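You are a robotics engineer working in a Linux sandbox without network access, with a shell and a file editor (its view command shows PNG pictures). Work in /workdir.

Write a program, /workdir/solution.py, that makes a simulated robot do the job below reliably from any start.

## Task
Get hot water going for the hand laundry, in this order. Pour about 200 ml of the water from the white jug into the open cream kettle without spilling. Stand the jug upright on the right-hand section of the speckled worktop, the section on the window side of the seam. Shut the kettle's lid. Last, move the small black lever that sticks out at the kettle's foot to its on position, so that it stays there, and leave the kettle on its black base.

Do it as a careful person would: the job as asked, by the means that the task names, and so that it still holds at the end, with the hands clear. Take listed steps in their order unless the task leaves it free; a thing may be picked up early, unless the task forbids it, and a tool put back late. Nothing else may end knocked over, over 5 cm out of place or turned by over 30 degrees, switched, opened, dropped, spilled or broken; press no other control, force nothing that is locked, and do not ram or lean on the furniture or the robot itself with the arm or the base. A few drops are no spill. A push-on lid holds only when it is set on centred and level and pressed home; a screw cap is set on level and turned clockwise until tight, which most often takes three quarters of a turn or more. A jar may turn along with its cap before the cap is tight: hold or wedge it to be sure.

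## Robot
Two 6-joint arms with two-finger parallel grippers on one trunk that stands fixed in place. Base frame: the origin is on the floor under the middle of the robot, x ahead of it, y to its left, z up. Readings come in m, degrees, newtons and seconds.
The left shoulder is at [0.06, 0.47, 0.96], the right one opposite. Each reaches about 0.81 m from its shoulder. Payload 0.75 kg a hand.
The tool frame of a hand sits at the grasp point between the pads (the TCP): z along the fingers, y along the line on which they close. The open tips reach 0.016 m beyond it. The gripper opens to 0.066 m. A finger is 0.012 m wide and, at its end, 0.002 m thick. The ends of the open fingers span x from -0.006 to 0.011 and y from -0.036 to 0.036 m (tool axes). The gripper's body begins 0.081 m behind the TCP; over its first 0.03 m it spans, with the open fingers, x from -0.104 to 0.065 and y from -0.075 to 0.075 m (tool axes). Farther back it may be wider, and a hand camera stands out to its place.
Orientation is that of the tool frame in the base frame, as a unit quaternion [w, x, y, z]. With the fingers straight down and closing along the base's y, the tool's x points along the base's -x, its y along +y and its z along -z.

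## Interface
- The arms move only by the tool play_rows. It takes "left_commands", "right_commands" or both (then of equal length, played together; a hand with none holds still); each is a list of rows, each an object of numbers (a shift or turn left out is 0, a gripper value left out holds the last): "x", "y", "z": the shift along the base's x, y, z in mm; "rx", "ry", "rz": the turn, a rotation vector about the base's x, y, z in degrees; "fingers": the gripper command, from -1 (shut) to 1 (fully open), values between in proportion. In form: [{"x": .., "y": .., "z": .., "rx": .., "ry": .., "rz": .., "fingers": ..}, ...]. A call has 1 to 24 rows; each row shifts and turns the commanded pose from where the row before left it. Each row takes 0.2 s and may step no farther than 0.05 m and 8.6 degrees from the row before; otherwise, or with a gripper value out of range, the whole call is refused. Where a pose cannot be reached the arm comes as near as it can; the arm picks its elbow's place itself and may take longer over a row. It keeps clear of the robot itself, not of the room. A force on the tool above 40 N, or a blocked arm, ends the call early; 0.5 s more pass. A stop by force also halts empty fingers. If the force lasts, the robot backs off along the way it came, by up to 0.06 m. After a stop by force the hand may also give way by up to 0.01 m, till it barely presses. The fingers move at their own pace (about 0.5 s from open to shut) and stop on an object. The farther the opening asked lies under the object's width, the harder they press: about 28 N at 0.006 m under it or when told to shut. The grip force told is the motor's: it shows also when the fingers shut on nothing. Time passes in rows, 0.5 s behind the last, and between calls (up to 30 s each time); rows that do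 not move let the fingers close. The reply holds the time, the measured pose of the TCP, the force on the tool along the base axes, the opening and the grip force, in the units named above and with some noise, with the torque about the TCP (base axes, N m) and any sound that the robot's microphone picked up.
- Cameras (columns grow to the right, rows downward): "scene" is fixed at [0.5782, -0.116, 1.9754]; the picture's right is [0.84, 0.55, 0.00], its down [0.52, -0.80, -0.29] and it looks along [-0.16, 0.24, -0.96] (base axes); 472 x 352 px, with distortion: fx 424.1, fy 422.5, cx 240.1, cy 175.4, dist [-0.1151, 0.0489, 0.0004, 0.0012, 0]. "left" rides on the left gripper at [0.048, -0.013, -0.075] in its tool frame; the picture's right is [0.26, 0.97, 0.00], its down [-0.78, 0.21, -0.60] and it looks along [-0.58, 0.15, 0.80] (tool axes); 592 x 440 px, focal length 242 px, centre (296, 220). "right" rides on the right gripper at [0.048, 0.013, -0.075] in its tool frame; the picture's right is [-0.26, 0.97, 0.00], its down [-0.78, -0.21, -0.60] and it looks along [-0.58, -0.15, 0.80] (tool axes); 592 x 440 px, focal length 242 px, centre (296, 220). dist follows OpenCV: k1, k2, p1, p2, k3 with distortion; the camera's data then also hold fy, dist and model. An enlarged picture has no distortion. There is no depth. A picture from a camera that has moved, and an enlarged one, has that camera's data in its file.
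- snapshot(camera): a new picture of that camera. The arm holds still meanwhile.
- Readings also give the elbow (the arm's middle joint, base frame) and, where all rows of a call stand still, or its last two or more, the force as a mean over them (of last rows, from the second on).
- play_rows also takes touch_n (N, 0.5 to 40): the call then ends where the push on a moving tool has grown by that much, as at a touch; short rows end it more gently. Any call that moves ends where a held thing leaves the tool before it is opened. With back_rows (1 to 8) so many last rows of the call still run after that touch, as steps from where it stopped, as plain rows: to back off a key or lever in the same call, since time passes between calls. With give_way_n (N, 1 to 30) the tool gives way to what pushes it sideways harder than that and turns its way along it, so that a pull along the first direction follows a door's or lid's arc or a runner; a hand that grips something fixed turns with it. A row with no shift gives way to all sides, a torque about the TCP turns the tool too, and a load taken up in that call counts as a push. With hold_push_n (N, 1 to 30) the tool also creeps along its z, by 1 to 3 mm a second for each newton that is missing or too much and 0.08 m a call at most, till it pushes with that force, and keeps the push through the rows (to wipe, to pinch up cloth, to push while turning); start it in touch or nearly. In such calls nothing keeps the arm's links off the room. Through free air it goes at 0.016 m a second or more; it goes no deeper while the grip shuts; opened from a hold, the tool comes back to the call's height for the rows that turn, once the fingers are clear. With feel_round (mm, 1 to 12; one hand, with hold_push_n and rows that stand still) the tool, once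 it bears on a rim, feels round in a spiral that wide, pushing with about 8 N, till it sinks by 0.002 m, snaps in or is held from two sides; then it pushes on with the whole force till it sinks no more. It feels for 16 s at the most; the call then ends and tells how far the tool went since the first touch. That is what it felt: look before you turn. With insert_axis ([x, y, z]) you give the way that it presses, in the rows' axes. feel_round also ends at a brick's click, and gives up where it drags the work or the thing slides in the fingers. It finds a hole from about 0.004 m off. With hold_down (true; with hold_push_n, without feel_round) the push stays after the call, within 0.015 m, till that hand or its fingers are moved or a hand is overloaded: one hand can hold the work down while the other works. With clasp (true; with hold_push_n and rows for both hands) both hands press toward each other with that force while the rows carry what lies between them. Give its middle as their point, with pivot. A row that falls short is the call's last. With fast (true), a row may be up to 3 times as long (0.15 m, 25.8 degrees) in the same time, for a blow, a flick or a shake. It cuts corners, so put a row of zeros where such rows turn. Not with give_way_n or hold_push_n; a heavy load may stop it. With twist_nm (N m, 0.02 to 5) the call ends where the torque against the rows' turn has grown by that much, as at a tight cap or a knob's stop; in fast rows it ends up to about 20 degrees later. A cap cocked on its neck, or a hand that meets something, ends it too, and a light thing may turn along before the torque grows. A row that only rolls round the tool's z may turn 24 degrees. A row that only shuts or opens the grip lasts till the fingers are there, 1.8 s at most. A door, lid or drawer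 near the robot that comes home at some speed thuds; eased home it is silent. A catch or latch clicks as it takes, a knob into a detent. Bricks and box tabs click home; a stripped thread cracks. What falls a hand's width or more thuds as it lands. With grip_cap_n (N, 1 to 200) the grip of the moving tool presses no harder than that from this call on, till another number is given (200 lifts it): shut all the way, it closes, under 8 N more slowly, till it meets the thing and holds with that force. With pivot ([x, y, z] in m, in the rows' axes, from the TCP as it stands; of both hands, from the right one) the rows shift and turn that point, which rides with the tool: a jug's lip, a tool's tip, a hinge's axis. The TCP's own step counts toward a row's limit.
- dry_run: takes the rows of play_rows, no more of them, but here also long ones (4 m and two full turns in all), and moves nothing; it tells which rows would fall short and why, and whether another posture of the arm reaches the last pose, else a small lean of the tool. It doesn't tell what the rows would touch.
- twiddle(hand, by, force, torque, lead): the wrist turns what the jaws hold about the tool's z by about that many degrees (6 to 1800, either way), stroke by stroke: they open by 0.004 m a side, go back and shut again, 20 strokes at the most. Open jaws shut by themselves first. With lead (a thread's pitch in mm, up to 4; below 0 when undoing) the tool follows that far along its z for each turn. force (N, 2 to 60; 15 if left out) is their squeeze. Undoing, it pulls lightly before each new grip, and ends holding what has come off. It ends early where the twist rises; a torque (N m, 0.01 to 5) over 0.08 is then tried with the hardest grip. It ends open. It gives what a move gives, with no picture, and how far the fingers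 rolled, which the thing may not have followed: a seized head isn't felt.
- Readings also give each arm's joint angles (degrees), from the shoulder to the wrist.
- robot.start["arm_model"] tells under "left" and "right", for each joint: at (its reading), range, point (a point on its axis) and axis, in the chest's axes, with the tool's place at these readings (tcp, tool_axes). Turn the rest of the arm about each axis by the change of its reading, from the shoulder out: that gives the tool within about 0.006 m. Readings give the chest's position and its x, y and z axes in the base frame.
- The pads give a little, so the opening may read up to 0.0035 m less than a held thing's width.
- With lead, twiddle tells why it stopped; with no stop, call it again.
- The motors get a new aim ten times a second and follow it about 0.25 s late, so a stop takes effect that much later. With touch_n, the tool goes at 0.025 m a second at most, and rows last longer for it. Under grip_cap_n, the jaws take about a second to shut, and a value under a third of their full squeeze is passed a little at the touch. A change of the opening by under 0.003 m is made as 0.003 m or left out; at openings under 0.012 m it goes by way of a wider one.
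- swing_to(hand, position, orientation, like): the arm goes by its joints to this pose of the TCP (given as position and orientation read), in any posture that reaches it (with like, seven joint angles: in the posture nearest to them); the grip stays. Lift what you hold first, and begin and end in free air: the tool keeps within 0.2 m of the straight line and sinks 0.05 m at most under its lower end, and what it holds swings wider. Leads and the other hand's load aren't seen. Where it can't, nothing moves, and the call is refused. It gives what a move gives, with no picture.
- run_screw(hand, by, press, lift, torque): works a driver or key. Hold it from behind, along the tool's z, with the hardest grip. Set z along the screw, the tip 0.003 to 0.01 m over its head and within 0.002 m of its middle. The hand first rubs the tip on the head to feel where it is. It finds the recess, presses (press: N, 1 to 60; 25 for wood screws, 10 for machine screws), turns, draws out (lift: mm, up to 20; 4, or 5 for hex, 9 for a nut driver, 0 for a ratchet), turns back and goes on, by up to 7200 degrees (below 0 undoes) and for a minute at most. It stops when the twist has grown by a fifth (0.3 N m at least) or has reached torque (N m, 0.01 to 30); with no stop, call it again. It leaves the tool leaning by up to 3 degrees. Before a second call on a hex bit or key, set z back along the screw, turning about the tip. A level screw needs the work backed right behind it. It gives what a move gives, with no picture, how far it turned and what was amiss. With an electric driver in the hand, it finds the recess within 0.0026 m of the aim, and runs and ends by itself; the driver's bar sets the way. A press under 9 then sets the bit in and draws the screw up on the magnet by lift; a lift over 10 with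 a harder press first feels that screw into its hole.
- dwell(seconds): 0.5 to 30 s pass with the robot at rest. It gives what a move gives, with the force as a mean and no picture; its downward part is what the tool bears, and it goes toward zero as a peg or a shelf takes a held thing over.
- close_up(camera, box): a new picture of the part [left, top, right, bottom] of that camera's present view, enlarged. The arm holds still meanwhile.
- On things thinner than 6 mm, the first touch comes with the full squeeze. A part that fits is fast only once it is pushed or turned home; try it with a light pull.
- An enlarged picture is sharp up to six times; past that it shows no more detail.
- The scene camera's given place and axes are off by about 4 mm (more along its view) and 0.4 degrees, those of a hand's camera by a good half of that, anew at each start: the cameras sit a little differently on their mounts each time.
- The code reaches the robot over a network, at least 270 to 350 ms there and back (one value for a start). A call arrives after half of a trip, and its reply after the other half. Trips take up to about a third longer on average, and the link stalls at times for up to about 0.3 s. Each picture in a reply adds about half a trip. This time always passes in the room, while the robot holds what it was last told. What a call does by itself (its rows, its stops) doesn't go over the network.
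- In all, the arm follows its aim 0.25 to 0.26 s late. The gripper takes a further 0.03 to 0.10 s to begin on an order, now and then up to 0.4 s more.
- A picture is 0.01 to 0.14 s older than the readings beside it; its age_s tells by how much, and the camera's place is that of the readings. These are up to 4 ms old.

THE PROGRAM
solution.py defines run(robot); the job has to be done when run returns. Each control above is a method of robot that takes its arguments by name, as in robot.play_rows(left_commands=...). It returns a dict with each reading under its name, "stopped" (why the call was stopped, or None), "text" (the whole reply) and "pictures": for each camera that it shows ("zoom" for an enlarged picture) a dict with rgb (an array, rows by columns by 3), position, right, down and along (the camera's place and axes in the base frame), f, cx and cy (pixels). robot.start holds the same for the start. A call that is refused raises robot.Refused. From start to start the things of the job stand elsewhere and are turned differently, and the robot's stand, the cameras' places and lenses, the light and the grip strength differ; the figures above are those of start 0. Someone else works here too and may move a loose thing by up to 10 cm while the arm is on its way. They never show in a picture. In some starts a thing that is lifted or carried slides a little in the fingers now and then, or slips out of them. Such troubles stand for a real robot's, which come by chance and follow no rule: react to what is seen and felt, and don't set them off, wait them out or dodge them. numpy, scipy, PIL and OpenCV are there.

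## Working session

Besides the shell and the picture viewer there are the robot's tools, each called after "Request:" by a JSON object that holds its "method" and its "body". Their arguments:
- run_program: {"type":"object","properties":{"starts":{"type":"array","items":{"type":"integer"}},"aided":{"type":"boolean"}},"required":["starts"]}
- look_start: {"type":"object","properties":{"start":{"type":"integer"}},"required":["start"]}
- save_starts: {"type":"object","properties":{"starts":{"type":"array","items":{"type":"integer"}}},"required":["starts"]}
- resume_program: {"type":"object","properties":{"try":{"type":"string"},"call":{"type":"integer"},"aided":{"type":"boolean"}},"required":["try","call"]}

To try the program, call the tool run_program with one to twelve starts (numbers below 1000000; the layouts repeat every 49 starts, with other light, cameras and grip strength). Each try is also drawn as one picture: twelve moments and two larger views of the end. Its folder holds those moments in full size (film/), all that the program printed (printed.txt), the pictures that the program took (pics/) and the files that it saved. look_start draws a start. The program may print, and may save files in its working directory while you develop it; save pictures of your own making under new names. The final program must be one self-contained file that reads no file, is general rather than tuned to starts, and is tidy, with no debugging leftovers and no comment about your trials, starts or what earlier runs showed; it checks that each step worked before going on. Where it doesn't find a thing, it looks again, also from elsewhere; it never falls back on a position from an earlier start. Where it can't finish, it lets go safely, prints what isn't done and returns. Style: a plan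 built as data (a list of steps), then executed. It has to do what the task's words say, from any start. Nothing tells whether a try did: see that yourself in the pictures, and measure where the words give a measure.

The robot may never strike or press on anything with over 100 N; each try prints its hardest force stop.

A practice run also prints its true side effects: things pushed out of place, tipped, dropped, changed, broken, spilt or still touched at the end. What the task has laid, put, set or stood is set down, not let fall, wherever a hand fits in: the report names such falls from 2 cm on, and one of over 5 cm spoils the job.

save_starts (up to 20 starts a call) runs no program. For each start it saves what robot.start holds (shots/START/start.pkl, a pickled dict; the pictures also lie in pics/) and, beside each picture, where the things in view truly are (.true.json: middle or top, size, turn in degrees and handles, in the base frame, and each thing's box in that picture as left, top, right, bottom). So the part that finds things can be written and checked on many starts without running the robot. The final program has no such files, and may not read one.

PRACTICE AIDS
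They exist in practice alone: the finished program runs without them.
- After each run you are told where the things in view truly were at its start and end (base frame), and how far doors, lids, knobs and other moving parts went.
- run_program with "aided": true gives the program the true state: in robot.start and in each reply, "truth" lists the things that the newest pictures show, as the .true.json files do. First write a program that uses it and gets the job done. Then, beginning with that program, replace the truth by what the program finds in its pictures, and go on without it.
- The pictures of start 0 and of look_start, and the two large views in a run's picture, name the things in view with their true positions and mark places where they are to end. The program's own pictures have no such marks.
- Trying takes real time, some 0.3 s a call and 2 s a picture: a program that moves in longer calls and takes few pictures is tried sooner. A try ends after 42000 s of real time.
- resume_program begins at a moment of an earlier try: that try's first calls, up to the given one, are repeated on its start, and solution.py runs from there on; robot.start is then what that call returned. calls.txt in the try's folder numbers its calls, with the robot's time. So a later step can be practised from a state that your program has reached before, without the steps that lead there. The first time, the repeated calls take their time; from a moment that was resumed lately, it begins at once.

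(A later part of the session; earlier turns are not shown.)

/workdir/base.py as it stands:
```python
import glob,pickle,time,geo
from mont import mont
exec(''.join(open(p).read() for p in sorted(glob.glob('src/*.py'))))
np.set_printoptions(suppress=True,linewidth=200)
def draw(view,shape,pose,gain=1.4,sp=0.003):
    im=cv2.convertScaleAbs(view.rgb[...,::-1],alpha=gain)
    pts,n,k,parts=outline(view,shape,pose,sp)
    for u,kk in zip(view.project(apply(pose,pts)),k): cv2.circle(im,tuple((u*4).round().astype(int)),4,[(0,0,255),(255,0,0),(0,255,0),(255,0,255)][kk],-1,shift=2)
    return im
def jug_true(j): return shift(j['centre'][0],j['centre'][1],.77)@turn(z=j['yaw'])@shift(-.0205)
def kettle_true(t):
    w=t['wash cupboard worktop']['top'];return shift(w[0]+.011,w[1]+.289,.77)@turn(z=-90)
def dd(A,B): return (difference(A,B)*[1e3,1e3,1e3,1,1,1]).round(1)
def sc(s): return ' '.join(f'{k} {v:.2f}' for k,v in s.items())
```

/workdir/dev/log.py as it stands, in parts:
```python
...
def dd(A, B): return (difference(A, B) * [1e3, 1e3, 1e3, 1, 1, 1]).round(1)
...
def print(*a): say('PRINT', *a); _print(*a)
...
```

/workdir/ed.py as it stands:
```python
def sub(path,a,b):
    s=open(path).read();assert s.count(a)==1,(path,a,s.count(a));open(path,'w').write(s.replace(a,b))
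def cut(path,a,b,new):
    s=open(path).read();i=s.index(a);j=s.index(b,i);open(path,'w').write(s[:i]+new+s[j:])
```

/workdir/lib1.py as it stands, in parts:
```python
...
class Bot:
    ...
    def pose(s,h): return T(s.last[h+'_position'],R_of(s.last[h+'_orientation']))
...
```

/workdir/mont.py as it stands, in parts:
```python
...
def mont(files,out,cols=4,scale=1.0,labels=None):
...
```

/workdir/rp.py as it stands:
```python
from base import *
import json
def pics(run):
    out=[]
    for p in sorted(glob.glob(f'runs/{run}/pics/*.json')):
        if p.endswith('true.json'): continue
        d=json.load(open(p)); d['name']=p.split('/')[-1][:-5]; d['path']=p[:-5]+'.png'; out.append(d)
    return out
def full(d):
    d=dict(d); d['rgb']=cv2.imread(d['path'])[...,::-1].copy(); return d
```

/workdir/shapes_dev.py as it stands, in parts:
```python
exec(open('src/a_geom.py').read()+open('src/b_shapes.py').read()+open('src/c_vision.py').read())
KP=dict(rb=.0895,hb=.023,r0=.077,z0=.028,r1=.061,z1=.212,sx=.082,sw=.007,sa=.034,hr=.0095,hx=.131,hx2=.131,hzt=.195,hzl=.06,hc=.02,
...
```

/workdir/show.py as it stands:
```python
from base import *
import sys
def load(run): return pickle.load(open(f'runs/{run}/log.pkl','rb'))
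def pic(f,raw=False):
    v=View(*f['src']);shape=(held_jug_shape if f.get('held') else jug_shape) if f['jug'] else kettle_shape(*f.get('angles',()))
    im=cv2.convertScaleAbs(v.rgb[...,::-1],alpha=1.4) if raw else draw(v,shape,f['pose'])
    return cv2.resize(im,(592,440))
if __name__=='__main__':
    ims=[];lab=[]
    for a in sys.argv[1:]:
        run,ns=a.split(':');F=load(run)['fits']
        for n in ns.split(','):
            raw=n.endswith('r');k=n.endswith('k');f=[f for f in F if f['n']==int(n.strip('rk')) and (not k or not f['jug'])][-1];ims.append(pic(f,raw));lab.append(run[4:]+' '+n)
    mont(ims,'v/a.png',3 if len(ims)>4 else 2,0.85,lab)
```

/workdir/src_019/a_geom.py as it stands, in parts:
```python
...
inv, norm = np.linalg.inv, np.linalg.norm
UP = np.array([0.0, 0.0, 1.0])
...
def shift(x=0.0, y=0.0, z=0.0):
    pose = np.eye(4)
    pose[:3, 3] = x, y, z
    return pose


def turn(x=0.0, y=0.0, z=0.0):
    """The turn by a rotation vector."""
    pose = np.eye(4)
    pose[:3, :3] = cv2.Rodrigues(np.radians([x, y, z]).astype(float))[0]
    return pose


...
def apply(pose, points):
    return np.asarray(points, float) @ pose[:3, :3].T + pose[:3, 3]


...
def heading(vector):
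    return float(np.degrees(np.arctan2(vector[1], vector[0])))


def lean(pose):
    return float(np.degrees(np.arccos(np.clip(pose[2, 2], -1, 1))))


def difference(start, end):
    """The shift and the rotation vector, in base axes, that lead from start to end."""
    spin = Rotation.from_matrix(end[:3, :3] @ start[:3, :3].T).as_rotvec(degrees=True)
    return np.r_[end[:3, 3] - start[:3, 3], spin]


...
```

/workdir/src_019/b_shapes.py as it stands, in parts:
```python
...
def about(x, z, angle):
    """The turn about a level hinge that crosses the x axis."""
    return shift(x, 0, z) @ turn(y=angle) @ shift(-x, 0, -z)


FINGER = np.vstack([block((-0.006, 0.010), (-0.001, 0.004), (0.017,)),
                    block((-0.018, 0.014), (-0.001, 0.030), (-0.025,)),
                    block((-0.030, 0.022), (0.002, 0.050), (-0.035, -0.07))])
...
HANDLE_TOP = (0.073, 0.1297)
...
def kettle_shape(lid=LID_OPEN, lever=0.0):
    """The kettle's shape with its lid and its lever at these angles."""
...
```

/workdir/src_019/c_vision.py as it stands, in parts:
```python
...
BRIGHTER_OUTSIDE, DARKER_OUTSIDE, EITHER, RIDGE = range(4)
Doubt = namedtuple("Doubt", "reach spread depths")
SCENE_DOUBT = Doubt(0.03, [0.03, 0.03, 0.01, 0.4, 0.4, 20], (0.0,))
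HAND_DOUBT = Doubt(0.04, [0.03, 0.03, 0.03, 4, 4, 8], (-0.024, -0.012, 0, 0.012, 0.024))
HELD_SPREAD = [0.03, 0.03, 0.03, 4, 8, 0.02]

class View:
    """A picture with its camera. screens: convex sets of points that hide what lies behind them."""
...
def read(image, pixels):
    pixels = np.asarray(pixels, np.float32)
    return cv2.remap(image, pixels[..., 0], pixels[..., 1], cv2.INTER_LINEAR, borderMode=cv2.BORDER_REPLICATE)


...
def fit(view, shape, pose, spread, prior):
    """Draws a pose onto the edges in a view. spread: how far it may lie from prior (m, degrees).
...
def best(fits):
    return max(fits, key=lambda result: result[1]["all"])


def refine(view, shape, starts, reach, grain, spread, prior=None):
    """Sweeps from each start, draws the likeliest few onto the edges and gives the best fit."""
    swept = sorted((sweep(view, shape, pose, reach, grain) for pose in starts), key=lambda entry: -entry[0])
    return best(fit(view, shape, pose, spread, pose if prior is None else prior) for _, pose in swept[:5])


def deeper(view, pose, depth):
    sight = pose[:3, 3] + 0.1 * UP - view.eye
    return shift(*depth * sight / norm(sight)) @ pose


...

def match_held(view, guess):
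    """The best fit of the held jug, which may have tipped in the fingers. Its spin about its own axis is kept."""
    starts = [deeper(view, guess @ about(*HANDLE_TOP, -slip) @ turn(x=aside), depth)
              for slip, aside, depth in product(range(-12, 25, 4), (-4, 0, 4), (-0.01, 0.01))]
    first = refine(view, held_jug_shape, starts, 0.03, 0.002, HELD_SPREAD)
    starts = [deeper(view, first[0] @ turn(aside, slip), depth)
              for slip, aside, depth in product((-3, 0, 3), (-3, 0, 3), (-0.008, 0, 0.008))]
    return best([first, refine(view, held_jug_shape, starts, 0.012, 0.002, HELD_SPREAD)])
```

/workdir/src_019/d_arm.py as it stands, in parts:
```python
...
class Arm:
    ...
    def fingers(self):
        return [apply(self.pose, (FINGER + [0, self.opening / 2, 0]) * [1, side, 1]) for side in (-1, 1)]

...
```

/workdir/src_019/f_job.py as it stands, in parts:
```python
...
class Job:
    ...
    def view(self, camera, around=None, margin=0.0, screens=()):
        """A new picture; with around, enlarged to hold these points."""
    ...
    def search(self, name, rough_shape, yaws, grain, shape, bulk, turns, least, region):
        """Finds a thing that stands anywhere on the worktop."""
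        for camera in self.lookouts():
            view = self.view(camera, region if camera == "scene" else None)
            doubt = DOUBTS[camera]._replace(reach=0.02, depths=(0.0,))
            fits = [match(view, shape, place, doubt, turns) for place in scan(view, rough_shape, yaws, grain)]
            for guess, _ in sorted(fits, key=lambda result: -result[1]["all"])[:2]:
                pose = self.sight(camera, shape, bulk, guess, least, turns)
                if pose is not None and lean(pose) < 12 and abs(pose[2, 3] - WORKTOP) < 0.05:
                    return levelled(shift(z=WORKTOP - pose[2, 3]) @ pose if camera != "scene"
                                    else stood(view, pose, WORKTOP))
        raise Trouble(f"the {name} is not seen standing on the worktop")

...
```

```bash
cd /workdir && python - <<'E'
from ed import sub, cut
sub('src/c_vision.py','''Doubt = namedtuple("Doubt", "reach spread depths")
SCENE_DOUBT = Doubt(0.03, [0.03, 0.03, 0.01, 0.4, 0.4, 20], (0.0,))
HAND_DOUBT = Doubt(0.04, [0.03, 0.03, 0.03, 4, 4, 8], (-0.024, -0.012, 0, 0.012, 0.024))
''','''Doubt = namedtuple("Doubt", "reach spread sides depths")
SCENE_DOUBT = Doubt(0.03, [0.03, 0.03, 0.01, 0.4, 0.4, 20], (0.0,), (0.0,))
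HAND_DOUBT = Doubt(0.025, [0.04, 0.04, 0.04, 4, 4, 8], (-0.04, 0.0, 0.04), np.arange(-0.06, 0.061, 0.015))
''')
cut('src/c_vision.py','def deeper(view','def match_held','''def displaced(view, pose, depth, right=0.0, down=0.0):
    """The pose shifted along the line of sight and across the picture."""
    sight = pose[:3, 3] + 0.1 * UP - view.eye
    return shift(*depth * sight / norm(sight) + [right, down] @ view.axes[:2]) @ pose


def match(view, shape, guess, doubt, turns=(0,)):
    """The best fit of a shape near a guess, starting from these turns."""
    reach, spread, sides, depths = doubt
    prior = guess if len(turns) == 1 else None
    starts = [displaced(view, guess @ turn(z=yaw), *offset) for yaw, *offset in product(turns, depths, sides, sides)]
    first = refine(view, shape, starts, reach, 0.002 if len(depths) == 1 else 0.003, spread, prior)
    near = shift(*first[0][:3, 3] - guess[:3, 3]) @ guess @ turn(z=heading((inv(guess) @ first[0])[:3, 0]))
    starts = [displaced(view, near @ turn(z=yaw), depth / 2.5) for yaw, depth in product((-10, -5, 0, 5, 10), depths)]
    return best([first, refine(view, shape, starts, 0.02, 0.002, spread, prior)])


''')
s=open('src/c_vision.py').read().replace('deeper(','displaced(');open('src/c_vision.py','w').write(s)
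sub('src/f_job.py','_replace(reach=0.02, depths=(0.0,))','_replace(reach=0.02, sides=(0.0,), depths=(0.0,))')
E
sed -n '/^def displaced/,$p' src/c_vision.py
cat > t27.py <<'E'
from rp import *
ims=[];lab=[]
for run,g,op in (('019_start12',shift(.437,-.065,.77)@turn(z=111),.05),('019_start18',shift(.434,-.047,.77)@turn(z=94),.05)):
    P=pics(run);first=[d for d in P if d['name']=='000_left'][0]
    cam=lambda d:np.r_[np.c_[np.array([d['right'],d['down'],d['along']]).T,d['position']],[[0,0,0,1]]]
    M=np.r_[np.c_[np.array([[.26,.97,0],[-.78,.21,-.6],[-.58,.15,.8]]).T,[.048,-.013,-.075]],[[0,0,0,1]]]
    for d in [d for d in P if d['position'][2]<0.99]:
        hand=cam(d)@inv(M)
        v=View(full(d),[apply(hand,(FINGER+[0,op/2,0])*[1,s,1]) for s in (-1,1)])
        t=time.time();p,s=match(v,jug_shape,g,HAND_DOUBT);print(run,d['name'],dd(g,p),sc(s),round(time.time()-t,1))
        if len(ims)%2==0 or run not in lab[-1]: pass
        if sum(run in l for l in lab)<2: ims.append(draw(v,jug_shape,p));lab.append(run)
mont(ims,'v/a.png',2,1.0,lab)
E
python t27.py
```

```text
def displaced(view, pose, depth, right=0.0, down=0.0):
    """The pose shifted along the line of sight and across the picture."""
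    sight = pose[:3, 3] + 0.1 * UP - view.eye
    return shift(*depth * sight / norm(sight) + [right, down] @ view.axes[:2]) @ pose


def match(view, shape, guess, doubt, turns=(0,)):
    """The best fit of a shape near a guess, starting from these turns."""
    reach, spread, sides, depths = doubt
    prior = guess if len(turns) == 1 else None
    starts = [displaced(view, guess @ turn(z=yaw), *offset) for yaw, *offset in product(turns, depths, sides, sides)]
    first = refine(view, shape, starts, reach, 0.002 if len(depths) == 1 else 0.003, spread, prior)
    near = shift(*first[0][:3, 3] - guess[:3, 3]) @ guess @ turn(z=heading((inv(guess) @ first[0])[:3, 0]))
    starts = [displaced(view, near @ turn(z=yaw), depth / 2.5) for yaw, depth in product((-10, -5, 0, 5, 10), depths)]
    return best([first, refine(view, shape, starts, 0.02, 0.002, spread, prior)])


def match_held(view, guess):
    """The best fit of the held jug, which may have tipped in the fingers. Its spin about its own axis is kept."""
    starts = [displaced(view, guess @ about(*HANDLE_TOP, -slip) @ turn(x=aside), depth)
              for slip, aside, depth in product(range(-12, 25, 4), (-4, 0, 4), (-0.01, 0.01))]
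    first = refine(view, held_jug_shape, starts, 0.03, 0.002, HELD_SPREAD)
    starts = [displaced(view, first[0] @ turn(aside, slip), depth)
              for slip, aside, depth in product((-3, 0, 3), (-3, 0, 3), (-0.008, 0, 0.008))]
    return best([first, refine(view, held_jug_shape, starts, 0.012, 0.002, HELD_SPREAD)])
019_start12 058_zoom [ 11.8  53.3 -15.3   4.7   3.    5.8] all 0.85 body 0.89 handle 0.74 0.7
019_start12 079_zoom [ 11.7  53.6 -15.9   4.8   3.1   5.8] all 0.89 body 0.95 handle 0.71 0.7
019_start12 098_zoom [ 11.6  53.1 -15.7   4.7   3.1   5.6] all 0.85 body 0.88 handle 0.74 0.7
019_start12 116_zoom [ 11.3  53.2 -15.7   4.7   3.    5.8] all 0.89 body 0.95 handle 0.74 0.7
019_start12 135_zoom [ 11.6  52.9 -16.1   4.7   3.    5.7] all 0.88 body 0.93 handle 0.72 0.7
019_start12 152_zoom [ 11.6  53.2 -15.5   4.7   3.    5.8] all 0.87 body 0.91 handle 0.76 0.7
019_start18 059_zoom [-19.6 -21.3   1.6   0.7   0.9   4.8] all 0.54 body 0.58 handle 0.50 0.7
019_start18 080_zoom [-31.7 -18.3  -1.1   4.8  -2.1   1. ] all 0.53 body 0.91 handle 0.74 0.7
019_start18 099_zoom [-22.8 -34.7   2.5   4.5  -2.6  -6. ] all 0.78 body 0.98 handle 0.96 0.7
019_start18 117_zoom [-23.8 -32.    2.    4.   -3.1  -4.6] all 0.72 body 0.90 handle 0.93 0.7
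019_start18 135_zoom [-23.7 -28.9   1.    4.6  -2.   -1.5] all 0.60 body 0.91 handle 0.95 0.7
019_start18 153_zoom [-22.2 -33.9   2.5   3.9  -3.1  -4.8] all 0.73 body 0.90 handle 0.96 0.7
```

View /workdir/v/a.png

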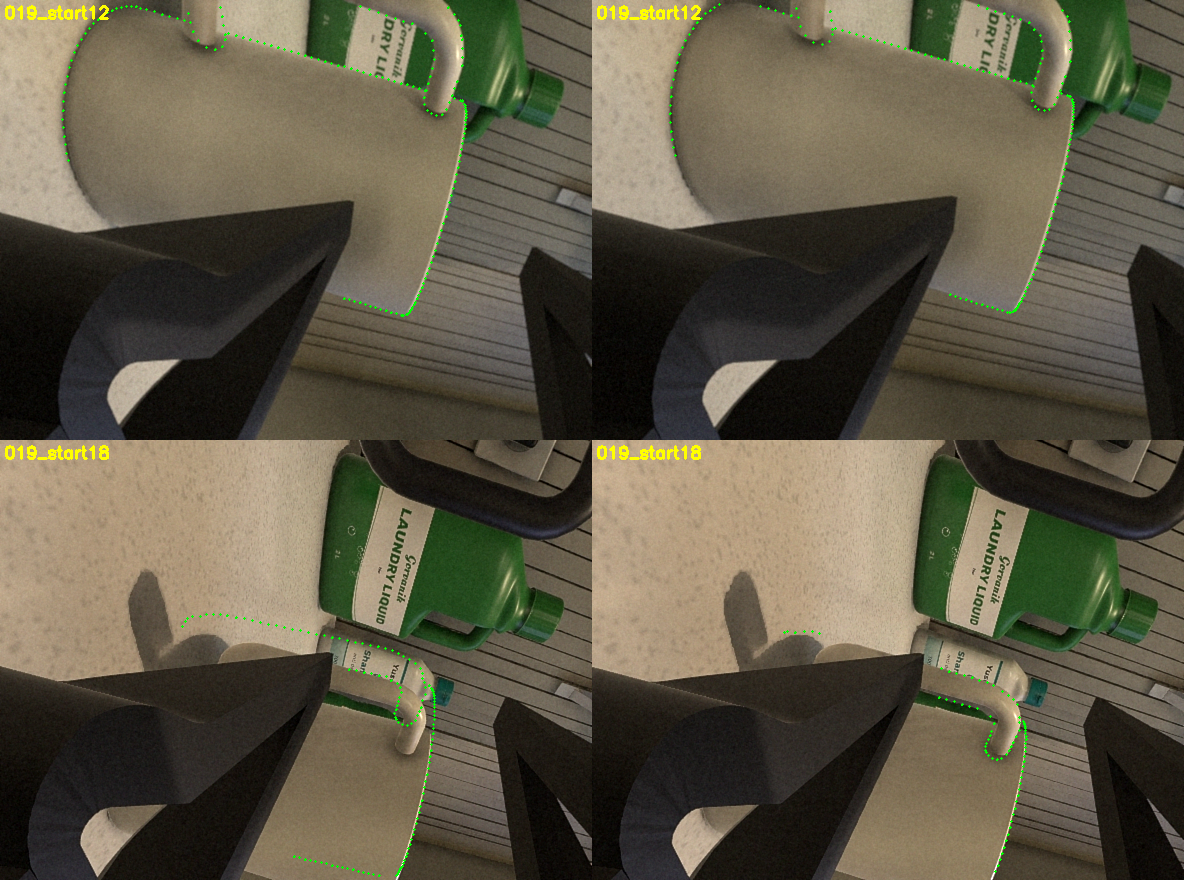

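```bash
cd /workdir && grep -E '^(69|7[0-9]) ' runs/019_start19/dev.txt | cut -c1-230; grep -E '^(4[5-9]|5[0-9]|6[01]|7[4-9]|8[0-4]) ' runs/019_start9/dev.txt | cut -c1-200; python - <<'E'
from rp import *
P=[d for d in pics('019_start19') if 'zoom' in d['name'] and d['position'][2]<1.3]
for d in P: print(d['name'],d['position'],d['f'])
E
```

```text
69   match kettle take_bearings [-0.2 -0.   0.2  0.5  0.6  0. ] all 0.87 base 0.91 body 0.99 handle 0.80 lever 0.91 lid 0.86 mouth 0.62
70   match held [ 1.4  0.7 -1.7 -0.1 -0.1 -0. ] all 0.71 body 0.71 handle 0.53 mouth 0.83
70 watch 55.3 est [0.417 0.396 1.043] 130 55.3 true ([0.429, 0.388, 1.04], 133.0, 55, [0.932, 1.148]) l p [ 441.  375. 1108.] lag [-1.8  2.  -6.7 -0.4  1.8 -0.2] F [-8. 11. -8.] w 0.0074
71       . ['tip', 'pour'] 24 l p [ 456.  359. 1111.] lag [-17.9  22.5 -12.  -10.1  -6.3  -0. ] F [-9.  8. -8.] w 0.0074
72       . ['tip', 'pour'] 24 l p [ 468.  345. 1114.] lag [-5.8  8.2 -9.3 -4.1 -1.4  0.2] F [-10.  12.  -8.] w 0.0074
73       . ['tip', 'pour'] 12 l p [ 473.  338. 1119.] lag [-0.3  0.9 -4.4 -0.7  1.4  0.2] F [-10.  11.  -7.] w 0.0072
74   match held [ -2.9 -13.   -3.2   2.7  -0.1  -5.8] all 0.70 body 0.85 handle 0.41 mouth 0.58
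74 watch 77.4 est [0.427 0.356 1.063] 132 77.4 true ([0.445, 0.367, 1.061], 138.0, 75, [0.963, 1.159]) l p [ 473.  338. 1119.] lag [-0.3  0.9 -4.4 -0.7  1.4  0.2] F [-10.  11.  -7.] w 0.0072
76   match held [ 0.1 14.7 -3.2 -4.   0.2  7.8] all 0.68 body 0.79 handle 0.36
76 watch 74.8 est [0.435 0.379 1.063] 130 74.8 true ([0.445, 0.367, 1.061], 138.0, 75, [0.963, 1.16]) l p [ 473.  338. 1119.] lag [-0.3  0.9 -4.4 -0.7  1.4  0.2] F [-10.  11.  -7.] w 0.0072
77       . ['tip', 'pour'] 12 l p [ 422.  391. 1120.] lag [ 3.1 -3.3 -6.9 -0.1  2.1 -0.1] F [  9. -11.   1.] w 0.0072
78       . ['tip', 'pour'] 8 l p [ 381.  440. 1113.] lag [ 3.9 -3.8 -4.2  0.3  2.  -0.3] F [ 10. -10.   1.] w 0.0062
79   match held [-0.5  1.3 14.   2.6 -2.3 -1.4] all 0.76 body 0.57 handle 0.00 mouth 1.00
79 watch 25.8 est [0.382 0.434 1.048] 130 25.8 true ([0.393, 0.424, 1.046], 132.0, 26, [0.942, 1.15]) l p [ 381.  440. 1113.] lag [ 3.9 -3.8 -4.2  0.3  2.  -0.3] F [ 10. -10.   1.] w 0.0062
46       . ['travel', 'close_in'] 24 l p [ 267.  212. 1082.] lag [-99.  171.4 183.7 -10.8  51.1  50. ] F [ 1. -2.  7.] w 0.05
47       . ['travel', 'close_in'] 17 l p [364.  43. 903.] lag [-1.4  2.6  4.7  0.1  0.7 -0.5] F [-0. -4.  5.] w 0.05
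48   match jug close_in [-5.7 -0.9 -5.   0.5  1.8  1.1] all 0.94 body 1.00 handle 0.88
49       . ['close_in', 'take_jug'] 3 l p [398.  28. 890.] lag [-4.5  5.1 -0.9  0.8  1.1 -0.7] F [-5. 14.  7.] w 0.05
50   match jug close_in [ 0.4 -0.6  1.3 -0.2 -0.1  0.1] all 0.95 body 1.00 handle 0.90
51       . ['settle', 'close_in'] 1 l p [401.  27. 893.] lag [-4.1  6.2 -4.   1.2  1.5 -0.8] F [-6. 11.  5.] w 0.05
52       . ['settle', 'close_in'] 1 l p [403.  25. 897.] lag [-1.9  5.6 -3.   1.4  1.3 -0.5] F [-4. 12.  7.] w 0.05
53       . ['close_in', 'take_jug'] 3 l p [426.  19. 897.] lag [-3.3  6.5 -1.6  0.8  1.1 -0.4] F [-7. 14.  7.] w 0.05
54       . ['settle', 'close_in'] 2 l p [439.  14. 895.] lag [-3.6  5.3 -1.9  0.9  0.9 -0.4] F [-9. 14.  7.] w 0.05
55       . ['grip', 'seize'] 1 l p [440.  12. 900.] lag [-2.1  4.   2.9 -0.4  0.6 -0.7] F [-6. 11.  7.] w 0.0164
56       . ['let_go', 'seize'] 1 l p [440.  12. 900.] lag [-2.1  4.   0.  -0.4  0.6 -0.7] F [-4.  9.  4.] w 0.0164
57       . ['grip', 'let_go'] 1 l p [440.  12. 900.] lag [-2.   4.   0.1 -0.6  0.7 -0.6] F [-0.  0. -1.] w 0.05
58       . ['let_go', 'seize'] 3 l p [424.  17. 886.] lag [ -0.7   3.7 -22.1   2.4   1.9  -0.7] F [  7. -15. -12.] w 0.05
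59       . ['let_go', 'seize'] 3 l p [402.  23. 902.] lag [ -0.6   3.6 -20.5   2.9   1.9  -0.6] F [  7. -15. -11.] w 0.05
60       . ['let_go', 'seize'] 3 l p [364.  34. 904.] lag [ -0.5   3.1 -17.8   2.7   1.7  -0.7] F [  5. -15. -11.] w 0.05
61 let go ([0.44, -0.035, 0.843], 89.0, 0, [0.77, 0.915])
61 PRINT Could not take the jug by its handle: the fingers did not close on the jug as they should
74       . ['travel', 'close_in'] 17 l p [365.  43. 903.] lag [-1.1  3.3  3.9  0.1  0.7 -0.3] F [ 1. -4.  4.] w 0.05
75   match jug close_in [-5.6 -0.7 -5.2  0.5  1.9  1. ] all 0.92 body 0.98 handle 0.85
76       . ['close_in', 'take_jug'] 3 l p [398.  27. 891.] lag [-4.6  5.2 -0.8  1.   0.8 -0.8] F [-7. 14.  7.] w 0.05
77   match jug close_in [ 0.5 -0.8  1.4 -0.3 -0.2  0.2] all 0.93 body 0.99 handle 0.88
78       . ['settle', 'close_in'] 1 l p [402.  25. 895.] lag [-3.9  4.7 -2.   1.2  0.9 -1. ] F [-5. 14.  7.] w 0.05
79       . ['close_in', 'take_jug'] 3 l p [429.  19. 895.] lag [-3.7  6.4 -2.4  0.7  1.2 -0.6] F [-7. 14.  7.] w 0.05
80       . ['settle', 'close_in'] 2 l p [439.  13. 895.] lag [-4.1  5.8 -2.5  0.6  1.1 -0.5] F [-8. 15.  7.] w 0.05
81       . ['grip', 'seize'] 1 l p [440.  13. 896.] lag [-3.1  5.1 -1.5 -0.1  1.2 -0.5] F [-7. 12.  7.] w 0.0078
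82 seized l p [440.  13. 896.] lag [-3.1  5.1 -1.5 -0.1  1.2 -0.5] F [-7. 12.  7.] w 0.0078 ([0.44, -0.035, 0.843], 89.0, 1, [0.77, 0.917])
83       . ['take_jug'] 7 l p [438.  15. 935.] lag [ -1.9   2.3 -31.6   4.    2.2  -0.7] F [  8. -18. -16.] w 0.0074
84       . ['carry', 'pour'] 24 l p [ 370.  374. 1059.] lag [-42.8 -49.1   2.    1.5   2.2  -8.5] F [  7. -12.  -5.] w 0.0074
012_zoom [0.3822, -0.109, 1.0002] 410.2
049_zoom [0.3183, 0.1011, 1.0885] 491.7
053_zoom [0.3216, -0.101, 1.0901] 538.9
060_zoom [0.2526, 0.1007, 0.888] 352.7
063_zoom [0.307, 0.0961, 0.8799] 282.3
077_zoom [0.1934, 0.025, 1.0497] 393.7
080_zoom [0.1934, 0.025, 1.0497] 853.6
083_zoom [0.1933, 0.025, 1.0497] 796.3
085_zoom [0.1933, 0.0251, 1.0497] 762.2
086_zoom [0.1933, 0.0251, 1.0497] 393.7
089_zoom [0.1933, 0.0251, 1.0497] 755.6
095_zoom [0.1933, 0.0251, 1.0497] 762.2
097_zoom [0.1933, 0.0251, 1.0497] 730.8
101_zoom [0.1933, 0.0251, 1.0497] 844.5
129_zoom [0.3115, 0.0939, 1.0973] 507.3
133_zoom [0.3099, -0.1091, 1.0894] 536.2
138_zoom [0.2419, 0.2094, 1.1202] 365.3
150_zoom [0.2444, 0.2064, 1.1131] 354.5
```

```bash
cd /workdir && cat > t28.py <<'E'
from rp import *
P={d['name']:d for d in pics('019_start19')}
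ims=[]
g=shift(0.435,0.379,1.063)@turn(z=130)@turn(y=-74.8)@shift(-.0205,0,-.0725)
for n in ('095_zoom','097_zoom'):
    v=View(full(P[n]));p,s=match_held(v,g);print(dd(g,p),lean(p),sc(s));ims+= [draw(v,held_jug_shape,p),cv2.convertScaleAbs(v.rgb[...,::-1],alpha=1.4)]
mont(ims,'v/a.png',2,1.0,['a','','b',''])
E
python t28.py
```

```text
[ 12.3 -23.2  -3.7  -3.3  -2.3   1.2] 70.76643497590601 all 0.37 body 0.31 handle 0.53 mouth 0.32
[ 11.1 -44.9 -14.6  -9.3 -10.   -4.3] 61.35552273871188 all 0.39 body 0.38 handle 0.48 mouth 0.35
```

View /workdir/v/a.png

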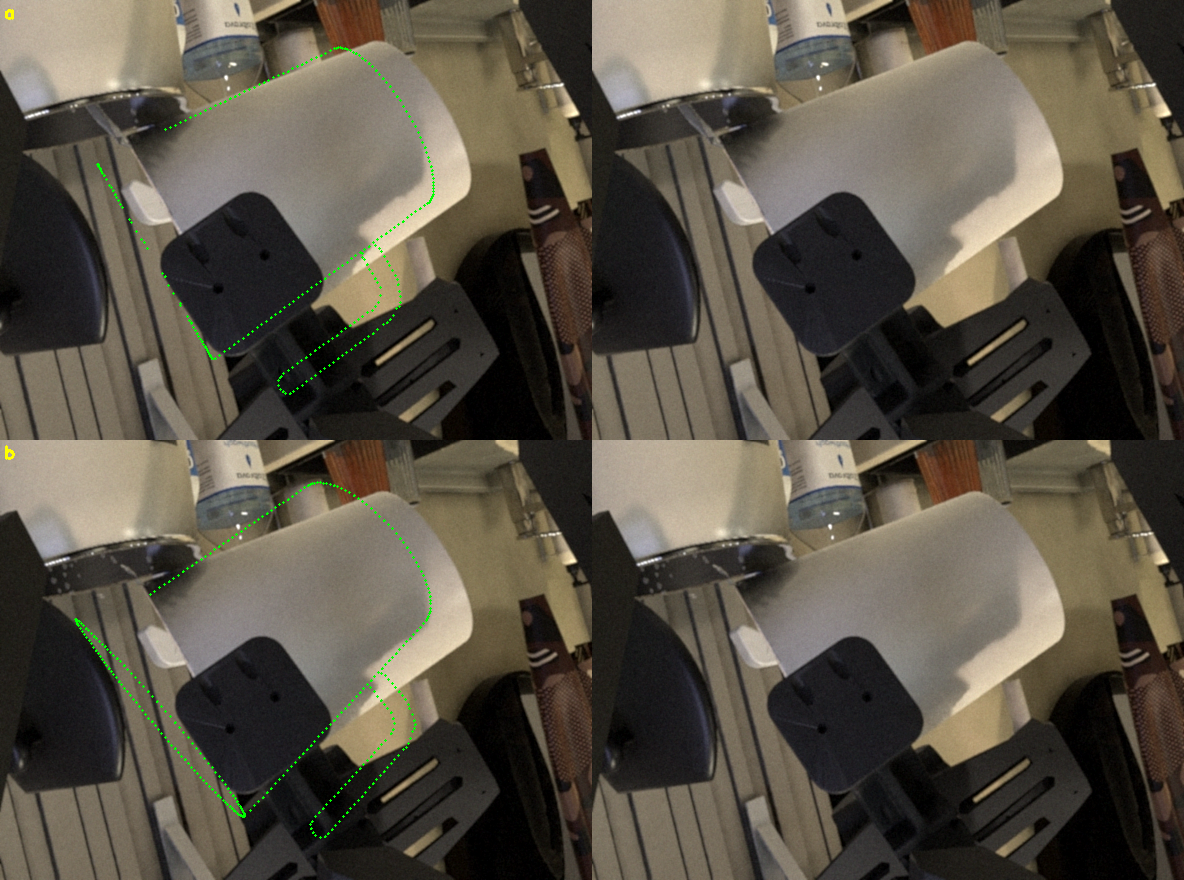

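```bash
cd /workdir && python - <<'E'
from ed import sub, cut
s=open('src/c_vision.py').read()
s=s[:s.index('def match_held')]+'''def match_held(view, guess):
    """The best fit of the held jug, which may have tipped in the fingers. Its spin about its own axis is kept."""
    def merit(result):
        return result[1]["all"] - 0.006 * norm(difference(guess, result[0])[3:])

    starts = [displaced(view, guess @ about(*HANDLE_TOP, -slip) @ turn(x=aside), depth)
              for slip, aside, depth in product(range(-12, 25, 4), (-4, 0, 4), (-0.03, -0.01, 0.01, 0.03))]
    fits = refine(view, held_jug_shape, starts, 0.05, 0.002, HELD_SPREAD)
    fits += refine(view, held_jug_shape, [guess], 0.012, 0.002, HELD_SPREAD)
    starts = [displaced(view, max(fits, key=merit)[0] @ turn(aside, slip), depth)
              for slip, aside, depth in product((-3, 0, 3), (-3, 0, 3), (-0.008, 0, 0.008))]
    return max(fits + refine(view, held_jug_shape, starts, 0.012, 0.002, HELD_SPREAD), key=merit)
'''
open('src/c_vision.py','w').write(s)
sub('src/c_vision.py','''    """Sweeps from each start, draws the likeliest few onto the edges and gives the best fit."""''','''    """Sweeps from each start and draws the likeliest few onto the edges."""''')
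sub('src/c_vision.py','return best(fit(view, shape, pose, spread, pose if prior is None else prior) for _, pose in swept[:5])','return [fit(view, shape, pose, spread, pose if prior is None else prior) for _, pose in swept[:5]]')
sub('src/c_vision.py','first = refine(view, shape, starts, reach, 0.002 if len(depths) == 1 else 0.003, spread, prior)','first = best(refine(view, shape, starts, reach, 0.002 if len(depths) == 1 else 0.003, spread, prior))')
sub('src/c_vision.py','return best([first, refine(view, shape, starts, 0.02, 0.002, spread, prior)])','return best([first] + refine(view, shape, starts, 0.02, 0.002, spread, prior))')
E
cat > t29.py <<'E'
from show import *
rng=np.random.default_rng(int(sys.argv[2]))
amp=float(sys.argv[3])
for run in sorted(glob.glob('runs/018_start*'))[int(sys.argv[1])::2]:
    F=[f for f in load(run[5:])['fits'] if f.get('held')];out=[]
    for i,f in enumerate(F):
        v=View(*f['src']);d=rng.normal(size=3);d*=amp/norm(d)
        g=shift(*d)@f['guess'] if i==0 else f['guess']
        t=time.time();p,s=match_held(v,g);e=dd(f['pose'],p)
        out.append(f"{norm(e[:3]):.0f}/{lean(p)-lean(f['pose']):+.1f}/{s['all']:.2f}")
    print(run[5:],' '.join(out),round(time.time()-t,1))
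E
(python t29.py 0 1 0.04 & python t29.py 1 2 0.04; wait)
```

```text
018_start1 0/-0.0/0.80 0/+0.0/0.75 1/-0.3/0.79 1/-0.3/0.76 0/+0.0/0.79 0/-0.0/0.76 0/+0.0/0.76 0/-0.0/0.81 0.7
018_start21 0/+0.0/0.77 0/-0.0/0.79 0/+0.2/0.70 0/-0.0/0.71 0/-0.1/0.68 0/-0.0/0.74 0/-0.0/0.77 0.7
018_start26 3/-0.4/0.74 0/+0.0/0.75 2/+0.0/0.75 0/+0.1/0.72 0/+0.1/0.73 0/+0.1/0.72 0/-0.0/0.77 0.7
018_start4 0/-0.0/0.80 0/-0.0/0.79 2/+0.3/0.78 0/-0.0/0.78 0/-0.0/0.77 0/-0.0/0.78 0/+0.0/0.80 0.7
018_start15 41/-3.0/0.42 0/+0.0/0.79 0/-0.0/0.77 0/+0.0/0.78 1/-0.1/0.70 1/-0.2/0.73 0/+0.0/0.82 0.7
018_start25 0/-0.0/0.81 0/+0.0/0.76 2/-0.2/0.76 1/-0.5/0.78 0/+0.0/0.74 0/+0.1/0.74 0/-0.0/0.80 0.7
018_start3 0/-0.0/0.76 2/-0.5/0.76 0/+0.0/0.76 0/-0.0/0.74 0/+0.1/0.72 0/+0.1/0.71 0/+0.0/0.72 0/+0.0/0.80 0.7
018_start6 0/-0.0/0.75 0/+0.0/0.72 0/-0.0/0.74 0/+0.0/0.74 0/+0.0/0.73 0/-0.0/0.72 0/-0.0/0.70 0/-0.0/0.76 0.7
```

```bash
cd /workdir && sed -i 's/starts, 0.05, 0.002, HELD_SPREAD/starts, 0.07, 0.002, HELD_SPREAD/' src/c_vision.py && cat > t30.py <<'E'
from show import *
rng=np.random.default_rng(int(sys.argv[2]))
amp=float(sys.argv[3])
for run in sorted(glob.glob('runs/018_start*'))[int(sys.argv[1])::2]:
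    F=[f for f in load(run[5:])['fits'] if f.get('held')];out=[];f=F[0]
    v=View(*f['src'])
    for i in range(8):
        d=rng.normal(size=3);d*=amp/norm(d)
        g=shift(*d+f['pose'][:3,3]-f['guess'][:3,3])@f['guess']
        t=time.time();p,s=match_held(v,g);e=dd(f['pose'],p)
        out.append(f"{norm(e[:3]):.0f}/{lean(p)-lean(f['pose']):+.1f}/{s['all']:.2f}")
    print(run[5:],' '.join(out),round(time.time()-t,1))
E
(python t30.py 0 1 0.055 & python t30.py 1 2 0.055; wait); cat > t31.py <<'E'
from show import *
rng=np.random.default_rng(int(sys.argv[2]))
amp=float(sys.argv[3])
for run in sorted(glob.glob('runs/018_start*'))[int(sys.argv[1])::2]:
    F=[f for f in load(run[5:])['fits'] if not f.get('held') and len(f['src'][1])];out=[]
    for f in F:
        v=View(*f['src']);shape=jug_shape if f['jug'] else kettle_shape(*f['angles'])
        p0,s0=match(v,shape,f['guess'],HAND_DOUBT)
        d=rng.normal(size=3);d*=amp/norm(d)
        g=shift(*d+p0[:3,3]-f['guess'][:3,3])@f['guess']
        t=time.time();p,s=match(v,shape,g,HAND_DOUBT);e=dd(p0,p)
        out.append(f"{'j' if f['jug'] else 'k'}{f['n']}:{norm(dd(f['pose'],p0)[:3]):.0f},{norm(e[:3]):.0f}({f['shares']['all']:.2f},{s0['all']:.2f},{s['all']:.2f})")
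    print(run[5:],' '.join(out),round(time.time()-t,1))
E
(python t31.py 0 1 0.05 & python t31.py 1 2 0.05; wait)
```

```text
018_start1 0/-0.0/0.79 0/-0.0/0.79 0/-0.0/0.80 1/+0.3/0.76 0/-0.0/0.78 0/-0.0/0.80 0/-0.0/0.79 0/-0.0/0.80 0.7
018_start21 52/-0.6/0.63 52/-0.6/0.63 54/-2.8/0.29 0/-0.0/0.77 0/-0.0/0.77 0/+0.0/0.77 0/+0.0/0.77 0/+0.0/0.77 0.7
018_start26 3/-0.4/0.75 3/-0.4/0.74 0/+0.0/0.74 3/-0.4/0.75 3/-0.4/0.74 3/-0.4/0.74 3/-0.4/0.74 3/-0.4/0.73 0.6
018_start4 0/+0.0/0.80 44/+4.5/0.29 59/+12.2/0.47 110/+0.4/0.45 0/-0.0/0.80 0/+0.0/0.80 28/+0.4/0.61 0/-0.0/0.80 0.7
018_start15 57/-5.3/0.35 0/-0.0/0.81 0/-0.0/0.81 0/-0.0/0.81 0/-0.0/0.81 0/-0.0/0.81 0/-0.0/0.81 0/-0.0/0.81 0.7
018_start25 0/-0.0/0.81 0/-0.0/0.80 0/-0.0/0.81 36/+0.1/0.55 0/-0.0/0.81 0/-0.0/0.81 0/-0.0/0.81 0/-0.0/0.79 0.7
018_start3 0/-0.0/0.76 0/-0.0/0.76 19/+20.3/0.27 0/-0.0/0.76 0/-0.0/0.75 0/-0.0/0.76 0/-0.0/0.76 0/-0.0/0.76 0.7
018_start6 0/-0.0/0.75 0/-0.0/0.75 0/-0.0/0.75 0/-0.0/0.75 0/-0.0/0.75 0/-0.0/0.75 61/-5.0/0.36 0/-0.0/0.75 0.6
018_start1 j9:1,2(0.83,0.83,0.84) j40:0,0(0.93,0.93,0.93) j43:0,0(0.74,0.73,0.73) j48:1,0(0.80,0.94,0.94) j50:1,0(0.80,0.94,0.94) k60:0,0(0.70,0.70,0.70) k68:0,0(0.70,0.70,0.70) j102:0,0(0.90,0.91,0.91) j105:3,2(0.78,0.77,0.78) k109:0,0(0.76,0.76,0.76) k109:0,0(0.78,0.79,0.79) k122:0,0(0.82,0.83,0.83) k122:0,0(0.70,0.70,0.70) k124:3,0(0.77,0.79,0.80) k138:3,0(0.74,0.75,0.75) 1.3
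018_start21 j9:0,0(0.99,0.98,0.98) j36:0,0(0.92,0.92,0.91) j39:0,0(0.83,0.89,0.89) j44:2,0(0.81,0.94,0.94) j46:5,0(0.80,0.96,0.95) k55:0,0(0.79,0.79,0.80) k63:0,0(0.75,0.75,0.75) j100:0,0(0.90,0.92,0.92) j103:0,0(0.84,0.85,0.85) k107:0,0(0.75,0.76,0.76) k107:0,0(0.77,0.77,0.77) k122:0,0(0.83,0.83,0.83) k122:5,5(0.70,0.62,0.68) k124:0,0(0.78,0.79,0.78) k136:0,0(0.78,0.78,0.78) 1.3
018_start26 j9:2,0(0.95,0.98,0.98) j36:0,0(0.91,0.90,0.90) j39:0,0(0.78,0.86,0.86) j44:1,0(0.80,0.92,0.92) j46:5,0(0.78,0.96,0.95) k59:0,0(0.78,0.79,0.79) k67:0,0(0.76,0.76,0.77) j101:0,0(0.90,0.92,0.92) j104:0,0(0.79,0.85,0.85) k108:0,0(0.77,0.78,0.78) k108:0,0(0.81,0.81,0.81) k118:0,0(0.84,0.84,0.84) k118:0,0(0.72,0.72,0.72) k120:0,0(0.82,0.82,0.82) k131:0,0(0.79,0.79,0.79) 1.1
018_start4 j9:1,0(0.98,0.99,0.98) j39:0,0(0.90,0.92,0.92) j42:0,0(0.81,0.80,0.80) j47:1,0(0.81,0.91,0.90) j49:4,0(0.87,0.96,0.97) k59:0,0(0.77,0.78,0.78) k67:0,0(0.77,0.77,0.77) j101:0,0(0.90,0.92,0.92) j104:0,0(0.81,0.84,0.84) k108:0,0(0.79,0.79,0.79) k108:0,0(0.80,0.80,0.80) k119:0,0(0.82,0.82,0.82) k119:4,0(0.63,0.67,0.67) k121:4,0(0.77,0.81,0.81) k133:3,0(0.73,0.77,0.77) 1.1
018_start15 j9:0,0(0.90,0.89,0.89) j38:0,2(0.99,0.99,0.99) j66:0,0(0.82,0.80,0.80) j69:0,0(0.80,0.86,0.86) j74:5,0(0.66,0.95,0.95) j76:6,0(0.69,0.92,0.92) j95:0,0(0.89,0.86,0.85) j98:0,0(0.83,0.88,0.88) j103:2,0(0.61,0.97,0.97) j105:2,0(0.76,0.82,0.82) j122:0,0(0.85,0.88,0.87) j125:0,0(0.82,0.86,0.85) j130:10,0(0.42,0.96,0.96) j137:0,0(0.87,0.86,0.86) j140:0,1(0.83,0.87,0.87) j145:4,0(0.61,0.97,0.96) j147:1,0(0.80,0.94,0.94) k156:0,0(0.79,0.80,0.80) k164:0,0(0.77,0.78,0.77) j200:0,0(0.88,0.88,0.88) j203:0,0(0.84,0.87,0.87) k207:2,0(0.71,0.72,0.73) k207:0,0(0.78,0.78,0.78) k221:0,0(0.79,0.79,0.80) k221:0,1(0.62,0.61,0.61) k223:0,0(0.79,0.79,0.79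) k235:0,0(0.77,0.77,0.77) 1.3
018_start25 j10:8,0(0.82,0.90,0.90) j14:2,3(0.69,0.78,0.78) j43:0,0(0.93,0.93,0.93) j72:0,0(0.90,0.91,0.91) j76:0,0(0.83,0.83,0.82) j81:1,0(0.72,0.93,0.93) j83:5,0(0.76,0.96,0.96) k95:0,0(0.74,0.75,0.75) k103:0,0(0.76,0.76,0.77) j140:0,0(0.92,0.92,0.92) j144:0,0(0.82,0.83,0.83) k148:0,0(0.76,0.76,0.77) k148:0,0(0.76,0.76,0.76) k160:0,0(0.80,0.81,0.81) k160:0,0(0.67,0.67,0.68) k162:0,0(0.76,0.76,0.76) k174:3,3(0.71,0.73,0.72) 1.3
018_start3 j10:0,0(0.97,0.98,0.99) j40:0,0(0.87,0.86,0.86) j43:0,0(0.75,0.81,0.81) j48:9,0(0.51,0.96,0.96) j55:0,0(0.86,0.87,0.86) j58:0,1(0.75,0.81,0.81) j63:2,0(0.82,0.96,0.95) j65:1,0(0.83,0.96,0.95) k76:0,0(0.74,0.75,0.75) k84:0,0(0.74,0.74,0.74) j120:0,0(0.86,0.87,0.87) j123:0,1(0.76,0.79,0.80) k127:0,0(0.73,0.73,0.73) k127:0,0(0.76,0.76,0.76) k139:0,1(0.77,0.77,0.77) k139:0,0(0.66,0.66,0.66) k141:0,0(0.72,0.72,0.73) k152:3,3(0.69,0.70,0.69) 1.1
018_start6 j10:0,0(0.98,0.98,0.98) j45:0,0(0.92,0.93,0.93) j49:0,0(0.79,0.78,0.78) j54:1,0(0.78,0.91,0.91) j56:4,0(0.76,0.94,0.94) k69:0,0(0.75,0.76,0.75) k77:0,0(0.73,0.73,0.73) j114:0,0(0.90,0.91,0.91) j117:0,0(0.75,0.76,0.75) k121:0,0(0.76,0.77,0.77) k121:0,0(0.76,0.76,0.76) k133:1,1(0.78,0.78,0.78) k133:2,0(0.62,0.68,0.68) k135:3,3(0.70,0.77,0.70) k146:0,3(0.70,0.70,0.72) 1.1
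```

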